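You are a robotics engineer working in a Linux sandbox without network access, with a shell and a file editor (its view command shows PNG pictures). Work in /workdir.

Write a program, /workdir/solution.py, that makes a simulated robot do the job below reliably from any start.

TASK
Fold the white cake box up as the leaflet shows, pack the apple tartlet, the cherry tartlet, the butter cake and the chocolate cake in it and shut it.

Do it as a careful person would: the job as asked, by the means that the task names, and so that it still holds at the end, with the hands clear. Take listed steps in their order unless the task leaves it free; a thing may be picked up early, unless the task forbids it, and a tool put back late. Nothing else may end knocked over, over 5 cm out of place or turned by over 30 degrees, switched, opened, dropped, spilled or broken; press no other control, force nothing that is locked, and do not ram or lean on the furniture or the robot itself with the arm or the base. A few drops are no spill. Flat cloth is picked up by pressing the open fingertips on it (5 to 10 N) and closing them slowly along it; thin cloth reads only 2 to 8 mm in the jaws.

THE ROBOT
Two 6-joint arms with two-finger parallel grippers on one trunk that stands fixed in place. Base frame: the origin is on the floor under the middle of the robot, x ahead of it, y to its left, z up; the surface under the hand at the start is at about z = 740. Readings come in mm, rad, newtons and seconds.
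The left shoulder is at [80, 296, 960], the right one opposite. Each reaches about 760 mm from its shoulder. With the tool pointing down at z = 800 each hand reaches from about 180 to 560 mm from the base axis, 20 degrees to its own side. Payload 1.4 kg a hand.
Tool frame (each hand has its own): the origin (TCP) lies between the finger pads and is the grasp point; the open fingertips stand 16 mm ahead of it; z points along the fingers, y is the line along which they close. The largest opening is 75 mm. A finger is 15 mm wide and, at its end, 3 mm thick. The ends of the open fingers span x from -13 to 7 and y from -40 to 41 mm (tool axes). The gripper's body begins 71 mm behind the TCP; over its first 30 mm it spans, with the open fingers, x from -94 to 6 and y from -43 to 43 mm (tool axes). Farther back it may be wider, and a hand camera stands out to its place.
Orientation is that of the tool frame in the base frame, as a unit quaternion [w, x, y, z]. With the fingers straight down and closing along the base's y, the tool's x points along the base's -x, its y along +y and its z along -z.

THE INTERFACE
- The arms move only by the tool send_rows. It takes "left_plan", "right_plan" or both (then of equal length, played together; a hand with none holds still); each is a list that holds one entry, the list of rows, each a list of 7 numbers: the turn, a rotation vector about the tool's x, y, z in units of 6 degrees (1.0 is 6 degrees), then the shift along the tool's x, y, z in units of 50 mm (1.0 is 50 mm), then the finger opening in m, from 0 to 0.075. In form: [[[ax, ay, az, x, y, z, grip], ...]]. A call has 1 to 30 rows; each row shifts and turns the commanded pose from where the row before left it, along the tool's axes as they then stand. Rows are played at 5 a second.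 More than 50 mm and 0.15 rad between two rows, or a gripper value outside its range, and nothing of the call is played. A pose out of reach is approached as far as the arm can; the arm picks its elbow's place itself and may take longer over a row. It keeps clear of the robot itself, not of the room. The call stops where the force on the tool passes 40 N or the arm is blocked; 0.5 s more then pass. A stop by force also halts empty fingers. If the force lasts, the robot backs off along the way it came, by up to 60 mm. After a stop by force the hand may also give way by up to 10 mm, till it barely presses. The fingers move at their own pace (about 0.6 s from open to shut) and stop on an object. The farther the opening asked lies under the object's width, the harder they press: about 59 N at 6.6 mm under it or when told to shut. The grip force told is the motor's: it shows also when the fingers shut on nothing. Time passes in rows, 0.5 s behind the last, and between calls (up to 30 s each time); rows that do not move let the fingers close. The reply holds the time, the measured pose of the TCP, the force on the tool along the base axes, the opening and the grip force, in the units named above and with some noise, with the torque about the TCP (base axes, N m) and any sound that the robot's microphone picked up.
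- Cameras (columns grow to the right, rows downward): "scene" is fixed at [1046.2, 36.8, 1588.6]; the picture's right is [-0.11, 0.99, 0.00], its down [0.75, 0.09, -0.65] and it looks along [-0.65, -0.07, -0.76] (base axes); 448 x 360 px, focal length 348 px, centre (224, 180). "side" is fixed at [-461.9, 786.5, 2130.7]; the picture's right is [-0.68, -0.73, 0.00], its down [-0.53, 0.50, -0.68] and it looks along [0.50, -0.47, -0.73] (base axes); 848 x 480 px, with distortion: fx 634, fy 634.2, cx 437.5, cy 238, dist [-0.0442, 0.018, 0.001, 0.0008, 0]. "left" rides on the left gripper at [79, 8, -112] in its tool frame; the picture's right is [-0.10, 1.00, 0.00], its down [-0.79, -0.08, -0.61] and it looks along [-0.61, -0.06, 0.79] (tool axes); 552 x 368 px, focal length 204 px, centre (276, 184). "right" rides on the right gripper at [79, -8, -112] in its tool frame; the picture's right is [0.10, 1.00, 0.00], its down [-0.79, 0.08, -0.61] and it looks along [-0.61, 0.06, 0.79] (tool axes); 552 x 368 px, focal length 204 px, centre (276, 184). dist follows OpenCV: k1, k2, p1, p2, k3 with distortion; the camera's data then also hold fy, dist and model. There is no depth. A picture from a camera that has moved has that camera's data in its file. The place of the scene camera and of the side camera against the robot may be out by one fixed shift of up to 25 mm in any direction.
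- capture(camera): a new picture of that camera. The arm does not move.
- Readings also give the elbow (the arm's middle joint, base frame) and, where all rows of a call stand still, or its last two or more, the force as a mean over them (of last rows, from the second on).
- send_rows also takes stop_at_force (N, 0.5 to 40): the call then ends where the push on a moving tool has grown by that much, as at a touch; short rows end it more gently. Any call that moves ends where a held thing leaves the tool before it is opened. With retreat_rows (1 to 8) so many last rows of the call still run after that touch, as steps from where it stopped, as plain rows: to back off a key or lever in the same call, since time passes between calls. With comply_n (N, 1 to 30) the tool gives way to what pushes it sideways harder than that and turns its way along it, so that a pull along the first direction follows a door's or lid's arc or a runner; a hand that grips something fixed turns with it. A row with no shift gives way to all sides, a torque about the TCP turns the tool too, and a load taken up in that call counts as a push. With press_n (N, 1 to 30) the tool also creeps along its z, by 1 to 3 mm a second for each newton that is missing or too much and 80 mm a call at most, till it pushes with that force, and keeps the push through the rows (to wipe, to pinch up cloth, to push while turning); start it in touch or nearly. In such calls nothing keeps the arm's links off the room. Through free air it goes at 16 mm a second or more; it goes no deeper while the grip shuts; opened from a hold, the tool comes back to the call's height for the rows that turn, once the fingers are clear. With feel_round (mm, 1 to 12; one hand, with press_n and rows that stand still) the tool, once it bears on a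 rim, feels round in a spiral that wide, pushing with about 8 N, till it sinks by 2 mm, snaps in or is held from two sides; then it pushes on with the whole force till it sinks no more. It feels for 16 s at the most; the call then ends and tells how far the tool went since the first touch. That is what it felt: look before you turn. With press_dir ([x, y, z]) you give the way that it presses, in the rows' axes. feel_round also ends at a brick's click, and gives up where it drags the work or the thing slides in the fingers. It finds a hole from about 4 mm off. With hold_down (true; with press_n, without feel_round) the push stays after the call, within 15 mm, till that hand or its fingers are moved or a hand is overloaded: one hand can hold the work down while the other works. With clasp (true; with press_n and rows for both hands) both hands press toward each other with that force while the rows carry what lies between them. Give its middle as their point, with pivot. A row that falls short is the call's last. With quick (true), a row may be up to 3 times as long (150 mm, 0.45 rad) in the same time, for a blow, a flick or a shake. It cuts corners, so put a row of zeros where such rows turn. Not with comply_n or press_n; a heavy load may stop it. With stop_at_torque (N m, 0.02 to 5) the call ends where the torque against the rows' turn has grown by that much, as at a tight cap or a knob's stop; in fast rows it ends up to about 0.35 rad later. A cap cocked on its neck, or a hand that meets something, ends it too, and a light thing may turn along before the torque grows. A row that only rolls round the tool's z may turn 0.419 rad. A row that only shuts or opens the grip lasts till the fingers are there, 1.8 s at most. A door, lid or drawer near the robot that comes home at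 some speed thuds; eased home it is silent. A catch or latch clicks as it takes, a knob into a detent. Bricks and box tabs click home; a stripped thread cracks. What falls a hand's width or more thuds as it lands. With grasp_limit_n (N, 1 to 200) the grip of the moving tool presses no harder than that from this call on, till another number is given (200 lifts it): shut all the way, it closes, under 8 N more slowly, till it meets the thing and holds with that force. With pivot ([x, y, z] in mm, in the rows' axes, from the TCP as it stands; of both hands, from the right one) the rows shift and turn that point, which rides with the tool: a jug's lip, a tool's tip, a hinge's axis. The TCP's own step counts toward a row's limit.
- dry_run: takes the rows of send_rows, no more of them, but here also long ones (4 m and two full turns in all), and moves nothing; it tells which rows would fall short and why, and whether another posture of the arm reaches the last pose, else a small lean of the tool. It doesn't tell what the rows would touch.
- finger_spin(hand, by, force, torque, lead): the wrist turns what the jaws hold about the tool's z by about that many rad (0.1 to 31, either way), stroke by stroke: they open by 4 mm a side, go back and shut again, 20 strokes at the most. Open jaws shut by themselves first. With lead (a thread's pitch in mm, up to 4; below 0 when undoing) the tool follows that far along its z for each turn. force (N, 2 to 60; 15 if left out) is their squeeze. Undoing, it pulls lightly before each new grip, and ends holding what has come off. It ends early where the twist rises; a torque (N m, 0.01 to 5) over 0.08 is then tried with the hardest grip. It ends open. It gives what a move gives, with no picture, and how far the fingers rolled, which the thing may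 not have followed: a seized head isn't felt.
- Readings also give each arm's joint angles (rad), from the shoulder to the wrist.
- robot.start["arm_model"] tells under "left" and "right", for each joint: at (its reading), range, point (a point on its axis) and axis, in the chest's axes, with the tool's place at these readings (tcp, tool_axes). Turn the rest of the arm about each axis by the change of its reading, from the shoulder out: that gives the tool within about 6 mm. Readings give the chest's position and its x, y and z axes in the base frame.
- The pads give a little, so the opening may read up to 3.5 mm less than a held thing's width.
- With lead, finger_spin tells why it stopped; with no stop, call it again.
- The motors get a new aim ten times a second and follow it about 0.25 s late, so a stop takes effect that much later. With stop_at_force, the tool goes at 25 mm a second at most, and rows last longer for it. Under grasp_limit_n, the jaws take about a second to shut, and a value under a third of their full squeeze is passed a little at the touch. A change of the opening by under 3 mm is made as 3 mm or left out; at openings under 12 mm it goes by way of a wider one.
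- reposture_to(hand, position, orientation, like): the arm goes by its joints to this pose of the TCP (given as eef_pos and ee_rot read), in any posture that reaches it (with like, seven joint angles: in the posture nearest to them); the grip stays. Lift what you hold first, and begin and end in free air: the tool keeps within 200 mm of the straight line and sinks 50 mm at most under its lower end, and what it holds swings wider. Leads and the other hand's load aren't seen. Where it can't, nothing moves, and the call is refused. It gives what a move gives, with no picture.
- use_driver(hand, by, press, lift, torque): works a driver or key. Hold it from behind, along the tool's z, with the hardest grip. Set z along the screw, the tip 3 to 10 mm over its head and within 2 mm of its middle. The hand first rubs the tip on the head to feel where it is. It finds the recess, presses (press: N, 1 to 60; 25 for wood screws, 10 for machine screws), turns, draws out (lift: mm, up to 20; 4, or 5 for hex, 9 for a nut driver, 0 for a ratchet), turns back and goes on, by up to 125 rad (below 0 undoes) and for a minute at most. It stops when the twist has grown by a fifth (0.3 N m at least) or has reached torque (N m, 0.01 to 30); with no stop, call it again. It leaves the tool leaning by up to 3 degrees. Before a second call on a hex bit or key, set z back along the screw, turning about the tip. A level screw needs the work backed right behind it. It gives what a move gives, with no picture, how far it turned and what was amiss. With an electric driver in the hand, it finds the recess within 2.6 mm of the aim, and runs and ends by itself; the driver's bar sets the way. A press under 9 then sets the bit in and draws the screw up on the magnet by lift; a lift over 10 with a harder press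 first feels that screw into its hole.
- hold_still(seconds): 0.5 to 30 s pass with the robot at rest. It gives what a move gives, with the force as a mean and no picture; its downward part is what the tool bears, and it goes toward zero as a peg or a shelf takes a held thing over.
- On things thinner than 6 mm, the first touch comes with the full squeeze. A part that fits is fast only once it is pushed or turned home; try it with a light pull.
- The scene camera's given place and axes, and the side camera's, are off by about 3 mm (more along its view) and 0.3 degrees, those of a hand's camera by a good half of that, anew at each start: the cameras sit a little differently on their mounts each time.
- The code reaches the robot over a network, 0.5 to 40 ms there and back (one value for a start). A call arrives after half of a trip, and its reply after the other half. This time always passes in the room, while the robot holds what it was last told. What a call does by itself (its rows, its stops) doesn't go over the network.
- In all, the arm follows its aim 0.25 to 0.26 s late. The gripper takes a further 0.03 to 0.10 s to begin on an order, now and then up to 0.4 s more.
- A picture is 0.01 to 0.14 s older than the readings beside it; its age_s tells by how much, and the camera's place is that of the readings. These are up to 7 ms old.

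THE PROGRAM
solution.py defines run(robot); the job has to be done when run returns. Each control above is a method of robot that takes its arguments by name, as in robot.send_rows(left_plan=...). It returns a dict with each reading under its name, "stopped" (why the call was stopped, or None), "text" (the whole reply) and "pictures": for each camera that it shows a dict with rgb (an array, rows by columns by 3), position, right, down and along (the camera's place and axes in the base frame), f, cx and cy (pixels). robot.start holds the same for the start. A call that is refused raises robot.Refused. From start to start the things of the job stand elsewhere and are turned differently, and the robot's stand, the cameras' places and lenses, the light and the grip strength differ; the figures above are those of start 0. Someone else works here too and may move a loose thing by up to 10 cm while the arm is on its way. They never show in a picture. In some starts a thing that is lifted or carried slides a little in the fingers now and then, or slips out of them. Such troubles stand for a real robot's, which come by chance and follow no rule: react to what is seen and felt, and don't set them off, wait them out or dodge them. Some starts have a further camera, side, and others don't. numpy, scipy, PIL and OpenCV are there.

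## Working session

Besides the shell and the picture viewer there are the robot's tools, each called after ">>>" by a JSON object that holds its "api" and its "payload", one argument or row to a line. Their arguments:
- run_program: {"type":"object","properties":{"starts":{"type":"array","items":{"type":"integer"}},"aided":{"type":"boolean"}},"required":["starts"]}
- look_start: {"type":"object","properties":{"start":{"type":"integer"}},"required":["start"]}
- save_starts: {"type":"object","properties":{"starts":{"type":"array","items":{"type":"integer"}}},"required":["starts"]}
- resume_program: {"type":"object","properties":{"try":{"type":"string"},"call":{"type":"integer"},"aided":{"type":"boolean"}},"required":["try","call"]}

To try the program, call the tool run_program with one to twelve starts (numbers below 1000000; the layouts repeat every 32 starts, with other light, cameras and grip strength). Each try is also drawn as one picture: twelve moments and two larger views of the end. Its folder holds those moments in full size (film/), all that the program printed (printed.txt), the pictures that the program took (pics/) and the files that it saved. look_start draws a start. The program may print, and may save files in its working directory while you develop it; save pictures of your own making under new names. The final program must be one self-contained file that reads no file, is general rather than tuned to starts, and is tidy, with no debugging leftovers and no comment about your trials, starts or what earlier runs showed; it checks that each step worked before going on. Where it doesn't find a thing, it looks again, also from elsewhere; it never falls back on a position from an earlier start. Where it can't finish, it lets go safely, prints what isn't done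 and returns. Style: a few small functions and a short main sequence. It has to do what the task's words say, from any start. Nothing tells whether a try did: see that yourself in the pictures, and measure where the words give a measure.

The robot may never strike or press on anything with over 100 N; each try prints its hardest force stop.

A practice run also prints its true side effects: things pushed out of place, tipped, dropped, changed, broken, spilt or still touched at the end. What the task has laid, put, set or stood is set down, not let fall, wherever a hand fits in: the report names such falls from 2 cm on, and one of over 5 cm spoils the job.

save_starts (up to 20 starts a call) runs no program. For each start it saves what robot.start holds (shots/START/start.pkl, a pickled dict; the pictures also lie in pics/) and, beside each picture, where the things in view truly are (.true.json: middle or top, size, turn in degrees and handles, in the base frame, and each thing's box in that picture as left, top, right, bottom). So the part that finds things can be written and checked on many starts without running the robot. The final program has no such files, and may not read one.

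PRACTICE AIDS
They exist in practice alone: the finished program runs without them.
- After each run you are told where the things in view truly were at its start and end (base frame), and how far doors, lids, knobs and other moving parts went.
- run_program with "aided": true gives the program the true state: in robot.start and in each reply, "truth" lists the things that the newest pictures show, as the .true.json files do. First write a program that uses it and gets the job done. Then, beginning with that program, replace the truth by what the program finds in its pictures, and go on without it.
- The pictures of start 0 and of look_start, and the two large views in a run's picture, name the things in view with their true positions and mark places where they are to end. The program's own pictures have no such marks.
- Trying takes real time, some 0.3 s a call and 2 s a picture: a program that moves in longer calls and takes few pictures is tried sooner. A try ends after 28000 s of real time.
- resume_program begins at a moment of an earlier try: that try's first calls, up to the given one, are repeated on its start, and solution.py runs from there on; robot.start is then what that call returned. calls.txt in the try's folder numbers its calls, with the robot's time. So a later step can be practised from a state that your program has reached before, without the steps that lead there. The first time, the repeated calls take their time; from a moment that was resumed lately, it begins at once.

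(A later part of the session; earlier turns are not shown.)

```bash
cd /workdir; cat src/b_box.py src/g_plan.py
```

```text
# The blank in its own frame: origin under the middle of the floor, x to the right side, y to the lid.
def mirrored(half):
    return half + [(-x, y) for x, y in half[::-1]]


def blank():
    """Each panel's parent, a point and the axis of its crease, and its outline."""
    panels = {
        'floor': (None, None, None, mirrored([(86.5, -74), (86.5, 74)])),
        'front': ('floor', -74 * Y, -X, mirrored([(86.5, -121), (86.5, -74)])),
        'top': ('front', -121 * Y, -X, mirrored([(83.5, -128), (83.5, -121)])),
        'inner': ('top', -128 * Y, -X, mirrored([(30, -171.5), (31, -174.5), (64, -174.5), (65, -171.5), (81.3, -171.5), (83.7, -128)])),
        'back': ('floor', 74 * Y, X, mirrored([(86.5, 74), (86.5, 120.7)])),
        'lid': ('back', 120.7 * Y, X, mirrored([(83, 120.7), (83, 259)])),
        'flap': ('lid', 259 * Y, X, mirrored([(77.5, 259), (66, 297.5)])),
    }
    for hand, s in SIGN.items():
        side = hand + ' side'
        for name, parent, point, axis, outline in (
            (side, 'floor', s * 86.5 * X, -s * Y, [(86.5, -70.7), (134, -70.7), (134, 70.7), (86.5, 70.7)]),
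            (hand + ' front ear', side, -70.7 * Y, -X, [(88.5, -129.5), (122, -129.5), (132, -111), (132, -70.7), (88.5, -70.7)]),
            (hand + ' back ear', side, 70.7 * Y, X, [(89, 70.7), (132, 70.7), (132, 105), (122, 124), (89, 124)]),
            (hand + ' wing', 'lid', s * 82 * X, -s * Y, [(82, 124.5), (98, 133.5), (111, 150), (121.5, 170), (121.5, 237), (82, 252)]),
        ):
            panels[name] = parent, point, axis, [(s * x, y) for x, y in outline][::s]
    return panels


SIGN = {'right': 1, 'left': -1}
OPPOSITE = {'right': 'left', 'left': 'right'}
PANELS = blank()
SIDES, WINGS = ([f'{hand} {kind}' for hand in SIGN] for kind in ('side', 'wing'))
SLOTS = [[(s * 47.5 + a, -67 + b) for a, b in ((-18.3, -2.2), (-18.3, 2.2), (18.3, 2.2), (18.3, -2.2))] for s in (1, -1)]
SKIN = 1.5
MOVES = 'dx', 'dy', 'lift', 'spin', 'roll', 'pitch'


def panel_poses(box, state):
    """A state holds the creases' angles, and how the floor is moved from its place:
    dx, dy, lift, spin, roll (right end up), pitch (back end up)."""
    dx, dy, lift, spin, roll, pitch = (state.get(key, 0) for key in MOVES)
    tipped = swing(-86.5 * np.sign(roll) * X, -Y, roll) @ swing(-74 * np.sign(pitch) * Y, X, pitch)
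    poses = {'floor': box @ pose([dx, dy, lift + SKIN], turn(Z, spin)) @ tipped}
    for name, (parent, point, axis, _) in PANELS.items():
        if parent:
            poses[name] = poses[parent] @ swing(point, axis, state.get(name, 0))
    return poses


def sweep(*stops, step=5.0):
    """The states on the way through the stops; each stop names only what changes."""
    states = [stops[0]]
    for stop in stops[1:]:
        last = states[-1]
        change = {key: stop[key] - last.get(key, 0) for key in stop}
        n = int(max(abs(by) / (3 if key in MOVES[:3] else 1) for key, by in change.items()) / step) + 1
        states += [{**last, **{key: stop[key] - by * (n - 1 - k) / n for key, by in change.items()}} for k in range(n)]
    return states


def bricks():
    """The panels as blocks in the flat blank. A wing tapers, so it takes three."""
    for name, (*_, outline) in PANELS.items():
        s = np.sign(outline[0][0])
        tapering = [[(s * 82, a), (s * x, b)] for x, a, b in ((94, 127, 250), (107, 138, 245), (121.5, 160, 240))]
        for corners in tapering if 'wing' in name else [outline]:
            yield name, block(np.eye(4), [*np.min(corners, 0), -SKIN], [*np.max(corners, 0), SKIN])


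BRICK_NAMES, BRICKS = (np.array(column) for column in zip(*bricks()))


def panel_blocks(box, angles):
    poses = {name: inv(T) for name, T in panel_poses(box, angles).items()}
    return np.dstack([BRICKS[:, :, :4] @ [poses[name] for name in BRICK_NAMES], BRICKS[:, :, 4]])




STRADDLE = 34.0
KEEPS = 0.59  # The part of its greatest bend that a crease keeps.
DOUBLE = 'front', 'top', 'inner', 'right front ear', 'left front ear'


def facing(normal, along, lean, flip):
    """A tool orientation that closes along normal and points along the other direction, leaned round normal."""
    y = flip * unit(normal)
    z = turn(unit(normal), lean) @ unit(along - y * (y @ along))
    return np.c_[np.cross(y, z), y, z]


def first(ranking):
    return ranking[0][1] if ranking else None


def steer(rig, arm, rows, **options):
    """Play rows of a pose and a push, both in the box's frame, and perhaps an opening."""
    poses, pushes, *widths = zip(*rows)
    rig.move(arm, [rig.box @ T for T in poses], *widths, push=np.array(pushes) @ rig.box[:3, :3].T, **options)


def pressing(rig, spots, force, option):
    """Ways for the other hand's shut fingers to hold the box down on the table at one of the spots,
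    well away from what the option raises."""
    arm, blocks = rig.other(option[0]), np.unique(np.vstack([station[2][0] for station in option[2][::2]]), axis=0)
    wide, now = blocks.copy(), rig.scene()
    wide[np.abs(wide[:, 2, 2]) < 0.97, :, 4] += 7
    scene, places = (blocks, wide), apply(rig.box, np.c_[spots, np.full(len(spots), 3)])
    turns = [(lean, arm.leaning(places.mean(0), lean, yaw, way)) for lean, step in ((0, 45), (20, 45), (35, 45), (44, 15))
             for way in (0, -35, 35, -75, 75)[:1 + lean] for yaw in range(-90, 91, step)]
    leans, poses = map(np.array, zip(*((lean, tool_at(place + 5 * abs(R[2, 0]) * Z, R)) for place in places for lean, R in turns)))
    for lean, T, able in zip(leans, poses, np.minimum(force, arm.strength(arm.joints(poses), -Z))):
        if able > 0.75 * force and rig.inland(apply(T, TIP)) > 8:
            stations = [(pose(45 * Z) @ T, 0, now), (pose(6 * Z) @ T, 0, scene, -able * Z)]
            yield arm, np.interp(lean, (0, 35, 44), (0, 1.75, 6)) + force - able, stations, inv(rig.box) @ T, able


def best_pair(rig, options, holds, least, misfit=lambda option, hold: 0):
    """The best option for one hand that leaves room for one of the holds of the other, and that hold."""
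    best, top, known, swept = None, -np.inf, {}, {}
    for score, option in rig.ranked(options, least=least)[:16]:
        arm, own = option[0], rig.swept(option)
        if arm not in known:
            known[arm] = rig.ranked((hold for hold in holds(option) if hold[0] is not arm), least=least)
        for other, hold in known[arm]:
            bound, cost = min(score, other - option[1]) - misfit(option, hold), option[1] + hold[1] + misfit(option, hold)
            if bound > top + 1:
                if id(hold) not in swept:
                    swept[id(hold)] = rig.swept(hold)
                balls, sent = swept[id(hold)]
                margin = apart(balls, own[0]) - 15
                if margin >= least and min(bound, margin - cost) > top and apart(sent, own[1]) > 18:
                    best, top = (option, hold), min(bound, margin - cost)
    return best


def let_go(rig):
    """Lift the hand that holds the box down, as far as the other arm leaves room."""
    arm, rig.holder = rig.holder, None
    if arm:
        rig.go(arm, arm.true(arm.aim))
        with contextlib.suppress(Trouble):
            rig.go(arm, pose(45 * Z) @ arm.true(arm.aim))


def held_down(rig, what, ways, spots, force, wishes, states=(), crease=NO_PUSH):
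    """Pick one of the ways to do a step, and let the other hand hold the box down at one of the spots.
    A push square to a crease would turn the box unless the hold is in line with it."""
    holds = functools.partial(pressing, rig, spots, force)
    misfit = lambda *pair: abs(np.subtract(*(apply(way[2][-1][0], TIP) for way in pair)) @ rig.box[:3, :3] @ crease) / 6
    option, (holder, _, _, G, force) = arrange(rig, what, lambda least: best_pair(rig, ways(), holds, least, misfit), wishes, states)
    rig.make_room(option[0])
    rig.travel(holder, pose(45 * Z) @ rig.box @ G, 0)
    rig.look(holder)
    rig.holder = holder
    steer(rig, holder, [(pose(up * Z) @ G, NO_PUSH) for up in (35, 25, 16, 9, 4, 1, 0)]
          + [(G, -part * force * Z) for part in (0.1, 0.25, 0.45, 0.6, 0.7)])
    # The rest of the push is welcome, but the robot may not allow it.
    if not rig.play({holder: [(holder.aim, 0, -part * force * Z) for part in (0.85, 1)]}) and rig.reply['stopped']:
        raise Trouble('the hold gave way')
    return option


def pinching(rig, panel, spots, leans, states, now=None, width=STRADDLE):
    """Ways to pinch a panel and follow it through the states. Shutting the fingers twists it to the first of them."""
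    now, words = now or rig.angles, panel.split()
    ahead, parts = abs(states[0].get(panel, 0) - now.get(panel, 0)), DOUBLE if panel == 'front' else [panel]
    mirror = [SIGN.get(words[0], 1), -1 if 'front' in words else 1, 1]
    picks = [states[k] for k in np.unique(np.linspace(0, len(states) - 1, 6).astype(int))]
    frames = [(panel_poses(rig.box, state)[panel], rig.scene(parts, **state)) for state in picks]
    now, scene = panel_poses(rig.box, now)[panel], rig.scene(parts, **now)
    square_on, width = np.cross(PANELS[panel][2], Z), width + 0.5 * ahead
    for spot, lean, flip in itertools.product(spots, leans, (1, -1)):
        spot = np.r_[spot, 0][:3] * mirror
        G = tool_at(spot, facing(Z, square_on, lean, flip))
        T = tool_at(apply(now, spot), (frames[0][0] @ G)[:3, :3])
        stations = [(backed(T, by), width, scene) for by in (45, 0)] + [(P @ G, 3, scene) for P, scene in frames]
        for arm in rig.arms:
            yield arm, ahead / 8, stations, panel, G, states


def pinch(rig, grasp, look=True):
    """Come up to a panel, look where it is, and shut the fingers on it."""
    arm, _, stations, panel, G, states = grasp
    rig.travel(arm, *stations[0][:2])
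    if look:
        rig.look(arm)
    spot = apply(panel_poses(rig.box, rig.angles)[panel] @ G, TIP)
    twisted = {**rig.angles, panel: max(rig.angles.get(panel, 0), states[0].get(panel, 0))}
    end = panel_poses(rig.box, twisted)[panel] @ G
    T = tool_at(spot, end[:3, :3])
    shut = line(T, end, 6)
    rig.move(arm, line(arm.true(arm.aim), backed(T, 35)) + line(backed(T, 35), T, 8))
    rig.move(arm, shut + shut[-1:] * 3, np.r_[np.linspace(arm.grip, 14, len(shut)), 0, 0, 0]); peek(rig, 'pinched', arm)
    if arm.width < 1:
        # In shade an ear may not show, so the other end of its range is tried next.
        if 'ear' in panel and rig.angles[panel] < 20:
            rig.expect({panel: -35 * (rig.angles[panel] > -15)}, 8)
        raise Trouble(f'missed the {panel}')
    rig.angles, arm.bite = twisted, inv(panel_poses(rig.box, twisted)[panel]) @ arm.true()


def follow(rig, grasp, *stops, push=NO_PUSH, helper=None):
    """Take the pinched panel through the stops. A push given as a number is square to the lid."""
    states = sweep(rig.angles, *stops)
    frames = [panel_poses(rig.box, state) for state in states]
    push = np.array([push * F['lid'][:3, 2] for F in frames]) if np.isscalar(push) else push
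    rig.together({way[0]: ([F[way[3]] @ way[4] for F in frames], None, force)
                  for way, force in ((grasp, push), (helper, -0.5 * push - 2 * Z)) if way})
    rig.angles = states[-1]


def carried(rig, grasp):
    """Update the box's place and pitch from where the hand that pinches it has got to."""
    arm, _, _, panel, _, _ = grasp
    poses = panel_poses(rig.box, rig.angles)
    floor = arm.true() @ inv(arm.bite) @ inv(poses[panel]) @ poses['floor']
    yaw = np.degrees(np.arctan2(floor[1, 0], floor[0, 0]))
    rig.place = np.r_[(apply(floor, -74 * Y) + turn(Z, yaw) @ (74 * Y))[:2], rig.place[2] + wrap(yaw - rig.place[2])]
    pitched = {'pitch': np.degrees(np.arcsin(floor[2, 1]))} if rig.angles.get('pitch') else {}
    rig.angles = {name: a for name, a in rig.angles.items() if name not in MOVES} | pitched


def release(rig, arm, width=STRADDLE):
    T = arm.true(arm.aim)
    rig.move(arm, [T] * 2 + line(T, backed(T, 45)), width)


PLACES = np.array(list(itertools.product(range(280, 561, 20), range(-200, 201, 25), range(-180, 180, 10))), float)


def stretched(places):
    """Places (x, y, yaw) as points that lie as far apart as the box has to move between them."""
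    x, y, yaw = np.transpose(places)
    return np.c_[x, y, 130 * np.cos(np.radians(yaw)), 130 * np.sin(np.radians(yaw))]


def contour(state):
    """Points along the rims of all panels, as balls in the box's frame."""
    return dots(np.vstack([apply(T, RIMS[name][0][::3]) for name, T in panel_poses(np.eye(4), state).items()]))


def free(rig, places, least):
    """At which places the blank lies well on the table and clear of the things round it.
    Near its own place it may be as close to them as now."""
    balls, things, places = contour(rig.angles), [*STAND, *rig.tall, *rig.low], np.r_[[rig.place], places]
    gaps = np.array([min(room(moved(on_table(*place), balls), things), rig.inland(place) - 45) for place in places])
    return (gaps > np.minimum(least, gaps[0] - 2 + 0.1 * cdist(stretched(places), stretched(places[:1]))[:, 0]))[1:]


def handles(rig):
    return [side for side in SIDES if rig.angles.get(side, 0) > 60]


def way_to(rig, wishes, good):
    """A chain of free places back to the box's own from one that is good, if there is one near those wished for or their mirror images."""
    places = PLACES if handles(rig) else np.unique(PLACES * (1, 1, 0), axis=0) + (0, 0, rig.place[2])
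    places = np.r_[[rig.place], places[free(rig, places, 12)]]
    points, wishes = stretched(places), stretched(wishes + [(x, -y, -180 - yaw) for x, y, yaw in wishes])
    far, before = dijkstra(KDTree(points).sparse_distance_matrix(KDTree(points), 42), indices=0, return_predecessors=True)
    order = np.argsort(0.15 * far + cdist(points, wishes, 'seuclidean', V=(1, 3, 1, 1)).min(1))
    try:
        for k in [k for k in order if 0 < far[k] < np.inf][:400]:
            rig.place = places[k]
            if good():
                return places[list(itertools.takewhile(bool, itertools.accumulate(before, lambda k, _: before[k], initial=k)))]
    finally:
        rig.place = places[0]
    return []


def shifted(rig, place):
    dx, dy = (inv(rig.box) @ on_table(*place))[:2, 3]
    return {'dx': dx, 'dy': dy, 'spin': wrap(place[2] - rig.place[2])}


def dragging(rig, states):
    """Ways to take a side along through the states and to let it go."""
    for side in handles(rig):
        for arm, cost, stations, *rest in pinching(rig, side, [(116, y) for y in (-35, 0, 35)], range(-40, 41, 10), states):
            yield arm, cost, stations + [(backed(stations[-1][0], 35), *stations[-1][1:])], *rest


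def drag(rig, grasp, goal):
    pinch(rig, grasp)
    follow(rig, grasp, shifted(rig, goal))
    carried(rig, grasp)
    release(rig, grasp[0])
    rig.look(grasp[0], (4, 2)); peek(rig, 'moved', grasp[0])


def sliding(rig, states):
    """Ways for the open fingertips to lie on the middle of the flat blank while it goes through the states."""
    ends, scene = [apply(panel_poses(rig.box, state)['floor'], [0, 40, SKIN]) for state in (states[0], states[-1])], rig.scene(PANELS)
    for arm, lean, yaw in itertools.product(rig.arms, (0, 10, 20, 30, 40), (0, -30, 30)):
        R = arm.leaning(ends[0], lean, yaw, yaw)
        yield arm, lean / 10, [(tool_at(end + (up + 5 * abs(R[2, 0])) * Z, R), 70, scene) for end in ends for up in (45, 0)]


def slide(rig, option, goal):
    arm, _, ((above, *_), (start, *_), (away, *_), (end, *_)) = option
    rig.travel(arm, above, 70)
    rig.look(arm)
    rig.go(arm, start, step=7)
    rig.move(arm, [start] * 4, push=np.outer((3, 6, 10, 14), -Z))
    rig.go(arm, end, push=5 * unit((end - start)[:3, 3]) - 14 * Z, step=5); peek(rig, 'slid', arm)
    rig.go(arm, end)
    rig.go(arm, away)
    rig.place = goal
    sight(rig, arm, (), [])


def shift(rig, chain):
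    """Move the box straight to the first place of the chain that it can be brought to. Returns the places before that."""
    ways, move = (dragging, drag) if handles(rig) else (sliding, slide)
    for n, goal in enumerate(chain):
        states = sweep(rig.angles, shifted(rig, goal))
        between = np.linspace(rig.place, np.r_[goal[:2], rig.place[2] + states[-1]['spin']], len(states))
        if (n + 1 == len(chain) or free(rig, between, 6).all()) and (way := first(rig.ranked(ways(rig, states)))):
            log('plan move', rig.place.round(), goal)
            rig.make_room(rig.other(way[0]))
            move(rig, way, goal)
            return chain[:n]
    raise Trouble('no way to move the box')


def arrange(rig, what, plan, wishes, states=()):
    """The plan for a step, after moving the box if there is none where it is now, or no room for the states that it goes through.
    A plan is asked for with the least margin that it must have."""
    swept = np.vstack([NO_LOAD] + [contour({**rig.angles, **state}) for state in states[::3]])
    roomy = lambda least: room(moved(rig.box, swept[swept[:, 2] > 20]), [*STAND, *rig.tall]) > 10 + 2 * least
    for now, there in ((0, 2), (-2, 4), (-3, 0), (-4, -2), (-6, -2)):
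        if found := roomy(now) and plan(now):
            log('plan', what, *[(o[0].name, round(o[1], 1)) for o in ([found] if isinstance(found[0], Arm) else found) if len(o) > 3])
            return found
        chain = way_to(rig, wishes, lambda: roomy(there) and plan(there))
        while len(chain):
            chain = shift(rig, chain)
    raise Trouble(f'no way to {what}')
```

```bash
cd /workdir; for d in runs/090_start{3316,5010,5044,5045}; do echo == $d; grep -B4 -A7 "TROUBLE" $d/log.txt | cut -c1-230; done; grep -c "not as expected" runs/0{73,79,83}_*/log.txt | grep -v ":0"
```

```text
== runs/090_start3316
STEP bend right wing 707.8
SAVED 315 at call 315
plan bend the right wing ('right', 4.8) ('left', np.float64(5.5))
  look320 143 167 334 [-1.1 -0.2 -1.6  0.1  0.5 -0.2] rw:12~1/12 BELIED
TROUBLE the box is not as expected
  look326 269 306 335 [-1.9  0.4 -0.3  0.   0.1 -0. ] rw:14~2/0 
  look328 176 177 179 [-0.4  0.4  0.  -0.   0.3 -0.1]  
  look332 281 302 363 [ 1.   0.1 -0.2 -0.1  0.1 -0. ] rw:11~2/0 
  look334 175 175 179 [-0.2 -0.3 -0.7  0.  -0.2 -0.1]  
survey [338.   -4.2 -90.7] [340.  -8. 741. -91.   0.] low 4 tall 7
STEP bend right wing 765.9
SAVED 336 at call 336
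--
 509 round off [-4.2 -2.2 -2.6] [-0.3  0.7 -0.1] F [-0.3 -0.9  1.8] w 74.9 0.0 oF [0.3 0.5 1.4] | [403. -11. 741. -42.   0.] fla=59.1 fro=89.4 inn=90.1 lfe=89.6 lw=91.6 rfe=89.6 rs=90.8 top=89.0
 511 gripped off [-2.8 -1.7 -3. ] [-0.2  0.4 -0.1] F [-0.2 -0.8  0.5] w 44.7 2.9 oF [0.4 0.3 0.6] | [403. -11. 741. -42.   0.] fla=59.1 fro=89.4 inn=90.1 lfe=89.6 lw=91.6 rfe=89.6 rs=90.8 top=89.0
 513 lifted off [-2.1 -0.7 -1.9] [-0.   0.1 -0.2] F [ 0.2 -0.6 -2.1] w 44.7 3.2 oF [0.5 1.2 0.6] | [403. -11. 741. -42.   0.] fla=59.1 fro=89.4 inn=90.1 lfe=89.6 lw=91.6 rfe=89.6 rs=90.8 top=89.0
  look515 14 23 210 none
TROUBLE the box is not as expected
 518 set off [-3.9 -2.5 -2. ] [-0.3  0.2  0.5] F [-0.7 -0.4  3.4] w 44.7 2.5 oF [0.7 0.2 0.5] | [403. -11. 741. -42.   0.] fla=59.1 fro=89.4 inn=90.1 lfe=89.6 lw=91.6 rfe=89.6 rs=90.8 top=89.0
 520 left off [-1.1 -0.8  0.1] [ 0.1 -0.2  0.4] F [ 0.6  1.  -1.5] w 59.8 0.1 oF [ 0.9 -0.  -0.1] | [403. -11. 741. -42.   0.] fla=59.1 fro=89.4 inn=90.1 lfe=89.6 lw=91.6 rfe=89.6 rs=90.8 top=89.0
  look524 179 201 315 [-1.7  2.6  3.5  0.   1.5 -1.4]  
  look526 261 276 296 [0.4 1.  0.6 0.  0.2 0. ]  
  look531 240 278 351 [ 0.8 -0.5 -1.2 -0.1 -0.1  0.2] bac:47~1/41 fla:63~1/59 
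  look533 157 243 288 none
survey [400.9  -7.7 -41.4] [403. -11. 741. -42.   0.] low 5 tall 7
== runs/090_start5010
 205 pinched off [-0.  -3.1 -0.4] [-0.2  0.1 -0.2] F [ 0.6 -1.3  0.5] w 2.0 56.2 oF [-2.1  0.6 13.4] | [ 386.  110.  742. -100.    0.] lbe=2.7 lfe=90.4 ls=89.7 rbe=92.1 rfe=88.8 rs=83.7
 207 bent off [-0.8 -1.4 -0.2] [0.  0.2 0.1] F [-1.2  0.3  0.2] w 2.0 56.8 oF [-0.9 -0.5 13.5] | [ 386.  110.  742. -100.    0.] lbe=105.0 lfe=90.4 ls=90.3 rbe=92.1 rfe=88.8 rs=83.7
 213 folded off [ 0.8 -5.1 -3.2] [-0.5  0.3 -0.4] F [-0.8  1.1 -0.8] w 34.0 0.1 oF [-1.4  2.2 -2. ] | [ 386.  110.  742. -100.    0.] lbe=60.7 lfe=90.4 ls=85.0 rbe=92.1 rfe=88.8 rs=83.7
  look214 169 174 327 [-2.4 -1.4 -0.4 -0.1  0.4 -0. ] ls:90~2/85 
TROUBLE only 61.9
STEP tuck left back ear 495.6
SAVED 214 at call 214
plan fold the left back ear ('left', np.float64(6.2)) ('right', np.float64(3.6))
  look217 148 148 178 [ 1.1  0.5 -0.2 -0.3 -0.4  0. ] ls:91~2/85 
  look221 108 113 190 [-1.5  0.1  0.5 -0.  -0.1  0. ] ls:91~1/85 
 224 pinched off [ 0.7 -0.8 -1.7] [ 0.4 -0.3 -0. ] F [0.  2.3 0.4] w 2.0 55.6 oF [-0.8  0.5 13.4] | [ 386.  110.  747. -101.    4.] bac=3.5 lbe=112.5 lfe=90.3 ls=79.7 rbe=92.0 rs=83.6
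 226 bent off [-0.9 -1.   0.2] [ 0.5  0.  -0.3] F [ 0.8  1.3 -0.3] w 2.0 55.9 oF [-1.7  1.4 11.7] | [ 387.  110.  757. -101.   10.] bac=6.6 lbe=156.6 lfe=90.3 ls=86.3 lid=3.5 rbe=92.0 rs=83.6
--
 500 round off [2.2 2.5 1.1] [ 0.2 -0.2  0.1] F [ 0.2 -0.2  0.3] w 74.9 0.1 oF [1.9 0.5 0.2] | [412.  11. 741. -40.   0.] bac=41.6 fla=59.3 lbe=91.7 ls=89.4 lw=86.2 lid=10.6 rfe=89.6 top=89.7
 502 gripped off [ 2.   1.8 -1.2] [ 0. -0. -0.] F [ 0.5 -0.6  2.6] w 44.9 2.7 oF [0.6 0.2 0.5] | [412.  11. 741. -40.   0.] bac=41.6 fla=59.3 lbe=91.7 ls=89.4 lw=86.2 lid=10.6 rfe=89.6 top=89.7
 504 lifted off [ 0.4 -2.  -0.3] [-0.   0.1  0. ] F [ 1.1  0.3 -1.5] w 44.9 2.4 oF [1.5 1.2 0.7] | [412.  11. 741. -40.   0.] bac=41.6 fla=59.3 lbe=91.7 ls=89.4 lw=86.2 lid=10.6 rfe=89.6 top=89.7
  look506 76 116 308 none
TROUBLE the box is not as expected
 509 set off [-1.  -4.3 -0.4] [-0.5  0.4 -0.5] F [-0.5  0.1  1.7] w 44.9 3.3 oF [0.8 0.4 0.1] | [417.   6. 741. -43.   0.] bac=41.8 fla=59.3 lbe=91.7 ls=89.4 lw=86.3 lid=10.6 rfe=89.6 top=89.7
 511 left off [ 0.1 -0.1  0.1] [-0.2  0.3 -0.5] F [ 0.4 -0.  -1.3] w 60.1 0.1 oF [0.7 0.7 0.6] | [417.   6. 741. -43.   0.] fla=59.3 fro=89.4 lbe=91.7 ls=89.4 lw=86.3 lid=10.6 rfe=89.6 top=89.7
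  look515 174 202 323 [-2.  -0.9 -0.3 -0.   2.4 -2.1] lw:90~1/86 
  look517 172 178 207 [ 0.5 -0.8 -1.3  0.1  0.1  0.2] lw:90~1/86 
  look522 228 247 361 [ 0.8 -1.  -0.5 -0.   0.2 -0.2] lw:90~1/86 fla:65~1/59 
  look524 175 245 301 [ 1.2 -0.  -1.7 -0.  -0.4 -0.1] lw:90~1/86 bac:49~1/42 fla:65~1/59 
survey [407.   -3.1 -44.2] [417.   6. 741. -43.   0.] low 4 tall 6
== runs/090_start5044
 494 round off [-2.8 -0.1  1.6] [ 0.2  0.3 -0.1] F [-1.1 -1.2  0.6] w 75.0 0.0 oF [0.6 0.4 1. ] | [404.  -6. 741. -43.   0.] fla=59.5 fro=89.4 inn=90.6 lfe=89.6 lw=88.1 rfe=89.6 rs=90.5 top=88.5
 496 gripped off [-2.2  0.6  1.3] [ 0.4  0.1 -0.3] F [1.1 0.  0.3] w 44.9 3.0 oF [ 0.4  0.1 -0.4] | [404.  -6. 741. -43.   0.] fla=59.5 fro=89.4 inn=90.6 lfe=89.6 lw=88.1 rfe=89.6 rs=90.5 top=88.5
 498 lifted off [-1.5  1.1  0.9] [ 0.4 -0.2  0. ] F [-0.1  0.1 -2.6] w 44.9 3.2 oF [ 0.5  0.4 -0.2] | [404.  -6. 741. -43.   0.] fla=59.5 fro=89.4 inn=90.6 lfe=89.6 lw=88.1 rfe=89.6 rs=90.5 top=88.5
  look500 22 32 206 none
TROUBLE the box is not as expected
 503 set off [-3.7 -1.3  2.1] [-0.   0.2  0.3] F [1.1 0.7 3.2] w 44.9 2.6 oF [-0.4 -0.5 -0.7] | [404.  -6. 741. -43.   0.] fla=59.5 fro=89.4 inn=90.6 lfe=89.6 lw=88.1 rfe=89.6 rs=90.5 top=88.5
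 505 left off [-0.7 -0.5  2.8] [ 0.3 -0.4  0.2] F [-0.9  0.3 -1.5] w 59.8 0.1 oF [0.2 0.2 1.1] | [404.  -6. 741. -43.   0.] fla=59.5 fro=89.4 inn=90.6 lfe=89.6 lw=88.1 rfe=89.6 rs=90.5 top=88.5
  look509 178 222 316 [-3.9  3.3  5.   0.1  2.  -1.9] lw:96~1/88 
  look511 188 198 201 [ 0.5 -1.2 -1.3  0.1 -0.2  0.3] lw:96~1/88 fla:65~1/60 
  look516 236 281 362 [ 0.7 -1.1 -0.7 -0.2 -0.1  0.1] lw:96~1/88 bac:47~1/41 fla:65~1/60 
  look518 138 210 291 none
survey [402.2  -3.1 -42.3] [404.  -6. 741. -43.   0.] low 3 tall 3
== runs/090_start5045
 134 pinched off [ 0.6 -1.   1.7] [ 0.  -0.1 -0.1] F [-0.3 -0.2  1.9] w 2.0 53.5 oF [-0.2 -0.8 15.9] | [449.  62. 743.  78.   1.] bac=-4.3 lbe=-4.3 lid=3.3 rfe=-29.8 rs=95.0
 136 bent off [-6.3 -8.1  7.2] [-1.3  2.3  0.8] F [0.2 1.2 1.3] w 2.0 54.4 oF [ 0.1 -0.4 15.7] | [451.  56. 742.  75.   0.] fro=-1.8 lbe=-4.3 lfe=-4.3 rfe=101.4 rs=92.0
 142 folded off [ 0.4  0.8 -3.2] [ 0.5 -0.3  0.1] F [-0.8 -2.2  0.1] w 34.3 0.0 oF [-0.8 -0.2 -0.7] | [450.  57. 742.  76.   0.] lbe=-4.3 rfe=58.6 rs=92.8
  look143 118 134 228 [-8.2 -3.9 -4.7  0.1  1.3 -1.2]  
TROUBLE only 61.9
STEP tuck right front ear 320.7
SAVED 143 at call 143
plan fold the right front ear ('left', np.float64(8.8)) ('right', np.float64(1.8))
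  look147 109 112 217 [ 0.1  2.8  3.   0.4 -0.1 -0.4]  
  look152 96 120 152 [ 1.3  1.5  1.6 -0.   0.1  0. ]  
 155 pinched off [ 2.3  1.3 -1.9] [ 0.1 -0.1  0.5] F [-0.4 -1.7  0.3] w 2.0 54.2 oF [-1.5 -1.  17.5] | [450.  58. 746.  76.   3.] bac=-5.9 fro=2.6 lbe=-4.3 rfe=111.6 rs=87.1
 157 bent off [3.1 1.3 1.9] [-0.4 -0.4  1.8] F [-1.2  3.5  0.9] w 2.0 54.2 oF [-1.  -0.8 18.9] | [449.  58. 754.  76.   6.] bac=-12.5 fro=3.8 lbe=-4.3 rbe=-38.7 rfe=149.2 rs=89.5
--
 175 pinched off [ 1.3  0.9 -0.8] [ 0.2 -0.5  0.3] F [ 1.8 -1.7 -0.8] w 2.0 54.1 oF [ 0.5  0.5 15.3] | [450.  56. 742.  76.   0.] lfe=-4.3 ls=83.5 rbe=-27.9 rfe=87.8 rs=92.0
 177 bent off [-0.5  3.6  0.3] [ 0.5  0.7 -0.1] F [1.2 0.  0.5] w 2.0 54.5 oF [ 0.   0.2 15.5] | [449.  55. 742.  77.   0.] lbe=-4.3 lfe=-4.3 ls=83.5 rbe=104.3 rfe=87.8 rs=92.0
 183 folded off [0.5 1.8 0.5] [ 0.2 -0.  -0.2] F [-0.6 -0.4 -0.6] w 34.0 0.1 oF [-1.5  0.9 -1.4] | [448.  55. 742.  77.   0.] lfe=-4.3 ls=83.5 rbe=60.2 rfe=87.8 rs=91.9
  look184 116 139 208 [ 1.1  1.5  1.7 -0.  -0.4  0.6]  
TROUBLE only 62.0
STEP tuck right back ear 416.7
SAVED 184 at call 184
plan fold the right back ear ('left', np.float64(1.2)) ('right', np.float64(1.0))
  look187 73 82 151 [-0.5  1.1  0.7  0.  -0.2  0.1]  
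  look191 119 133 299 [ 3.4 -1.8 -1.4  0.1 -0.3  0.2]  
 194 pinched off [0.7 0.2 2.5] [-0.5  0.2 -0.1] F [ 0.6 -0.3 -0.3] w 2.0 53.8 oF [-1.3  1.3 15.1] | [448.  55. 742.  77.   0.] lfe=-4.3 ls=83.5 rbe=72.2 rfe=87.8 rs=90.9
 196 bent off [0.1 4.6 1.5] [ 1.   0.3 -0.3] F [-1.  -1.   0.3] w 2.0 54.3 oF [-0.8  0.1 15. ] | [446.  53. 742.  78.   0.] lfe=-4.2 ls=83.5 rbe=154.5 rfe=87.8 rs=90.9
--
 302 seated off [ 3.7 -2.8 -3.1] [-0.3 -0.6 -0.3] F [-0.7  0.4 -0.3] w 8.8 21.2 oF [-0.1  1.7 -0.2] | [414.  -1. 742. -49.   0.] fro=90.1 inn=106.1 lbe=91.2 lfe=89.6 ls=88.5 rbe=90.8 rfe=89.6 rs=90.3 top=74.2
 305 seated off [ 3.  -4.2 -5.2] [-0.6 -0.8 -0.3] F [-0.7 -0.3 -0.8] w 9.2 8.1 oF [ 0.8  0.3 -0.3] | [411.  -2. 744. -49.   1.] fro=89.6 inn=100.6 lbe=91.1 lfe=89.6 ls=88.8 rbe=90.8 rfe=89.6 rs=90.3 top=79.8 heard=click, click
 307 standing 2 off [ 1.6 -1.6 -1.8] [-0.3 -0.6 -0.1] F [ 0.  -1.2 -0.4] w 24.1 0.1 oF [0.8 0.6 0.1] | [411.  -2. 742. -49.   0.] fro=89.5 inn=99.4 lbe=91.1 lfe=89.6 ls=88.8 rbe=90.8 rfe=89.6 rs=90.3 top=79.6
  look308 141 167 212 [ 5.2  0.6  0.8  0.1 -0.3 -0.2] ls:83~1/89 top:90~1/80 inn:90~1/99 BELIED
TROUBLE the box is not as expected
  look314 212 228 348 [ 3.5  4.6  3.7  0.1 -0.4  0.2] fro:88~1/90 top:89~6/80 inn:101~6/99 
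  look316 103 114 114 [-0.9  0.8  1.1 -0.   0.1 -0.2] top:89~6/80 inn:101~6/99 
RESYNC left [-0.   0.2 -0.9  1.1  0.   0.1]
  look322 200 210 287 [-0.5  2.1  1.6  0.1  0.5 -0.2] fro:89~1/90 top:84~7/80 inn:101~8/99 
  look324 201 207 327 [-1.5 -1.7 -0.7 -0.1  0.3  0. ] top:84~7/0 inn:101~8/0 
survey [413.2  -4.1 -49.7] [411.  -2. 742. -49.   0.] low 2 tall 4
STEP close_front tabs 734.0
runs/073_start1681/log.txt:1
runs/073_start1748/log.txt:1
runs/073_start1916/log.txt:1
runs/073_start1951/log.txt:1
runs/079_start2251/log.txt:3
runs/083_start2251/log.txt:1
runs/083_start2658/log.txt:6
```

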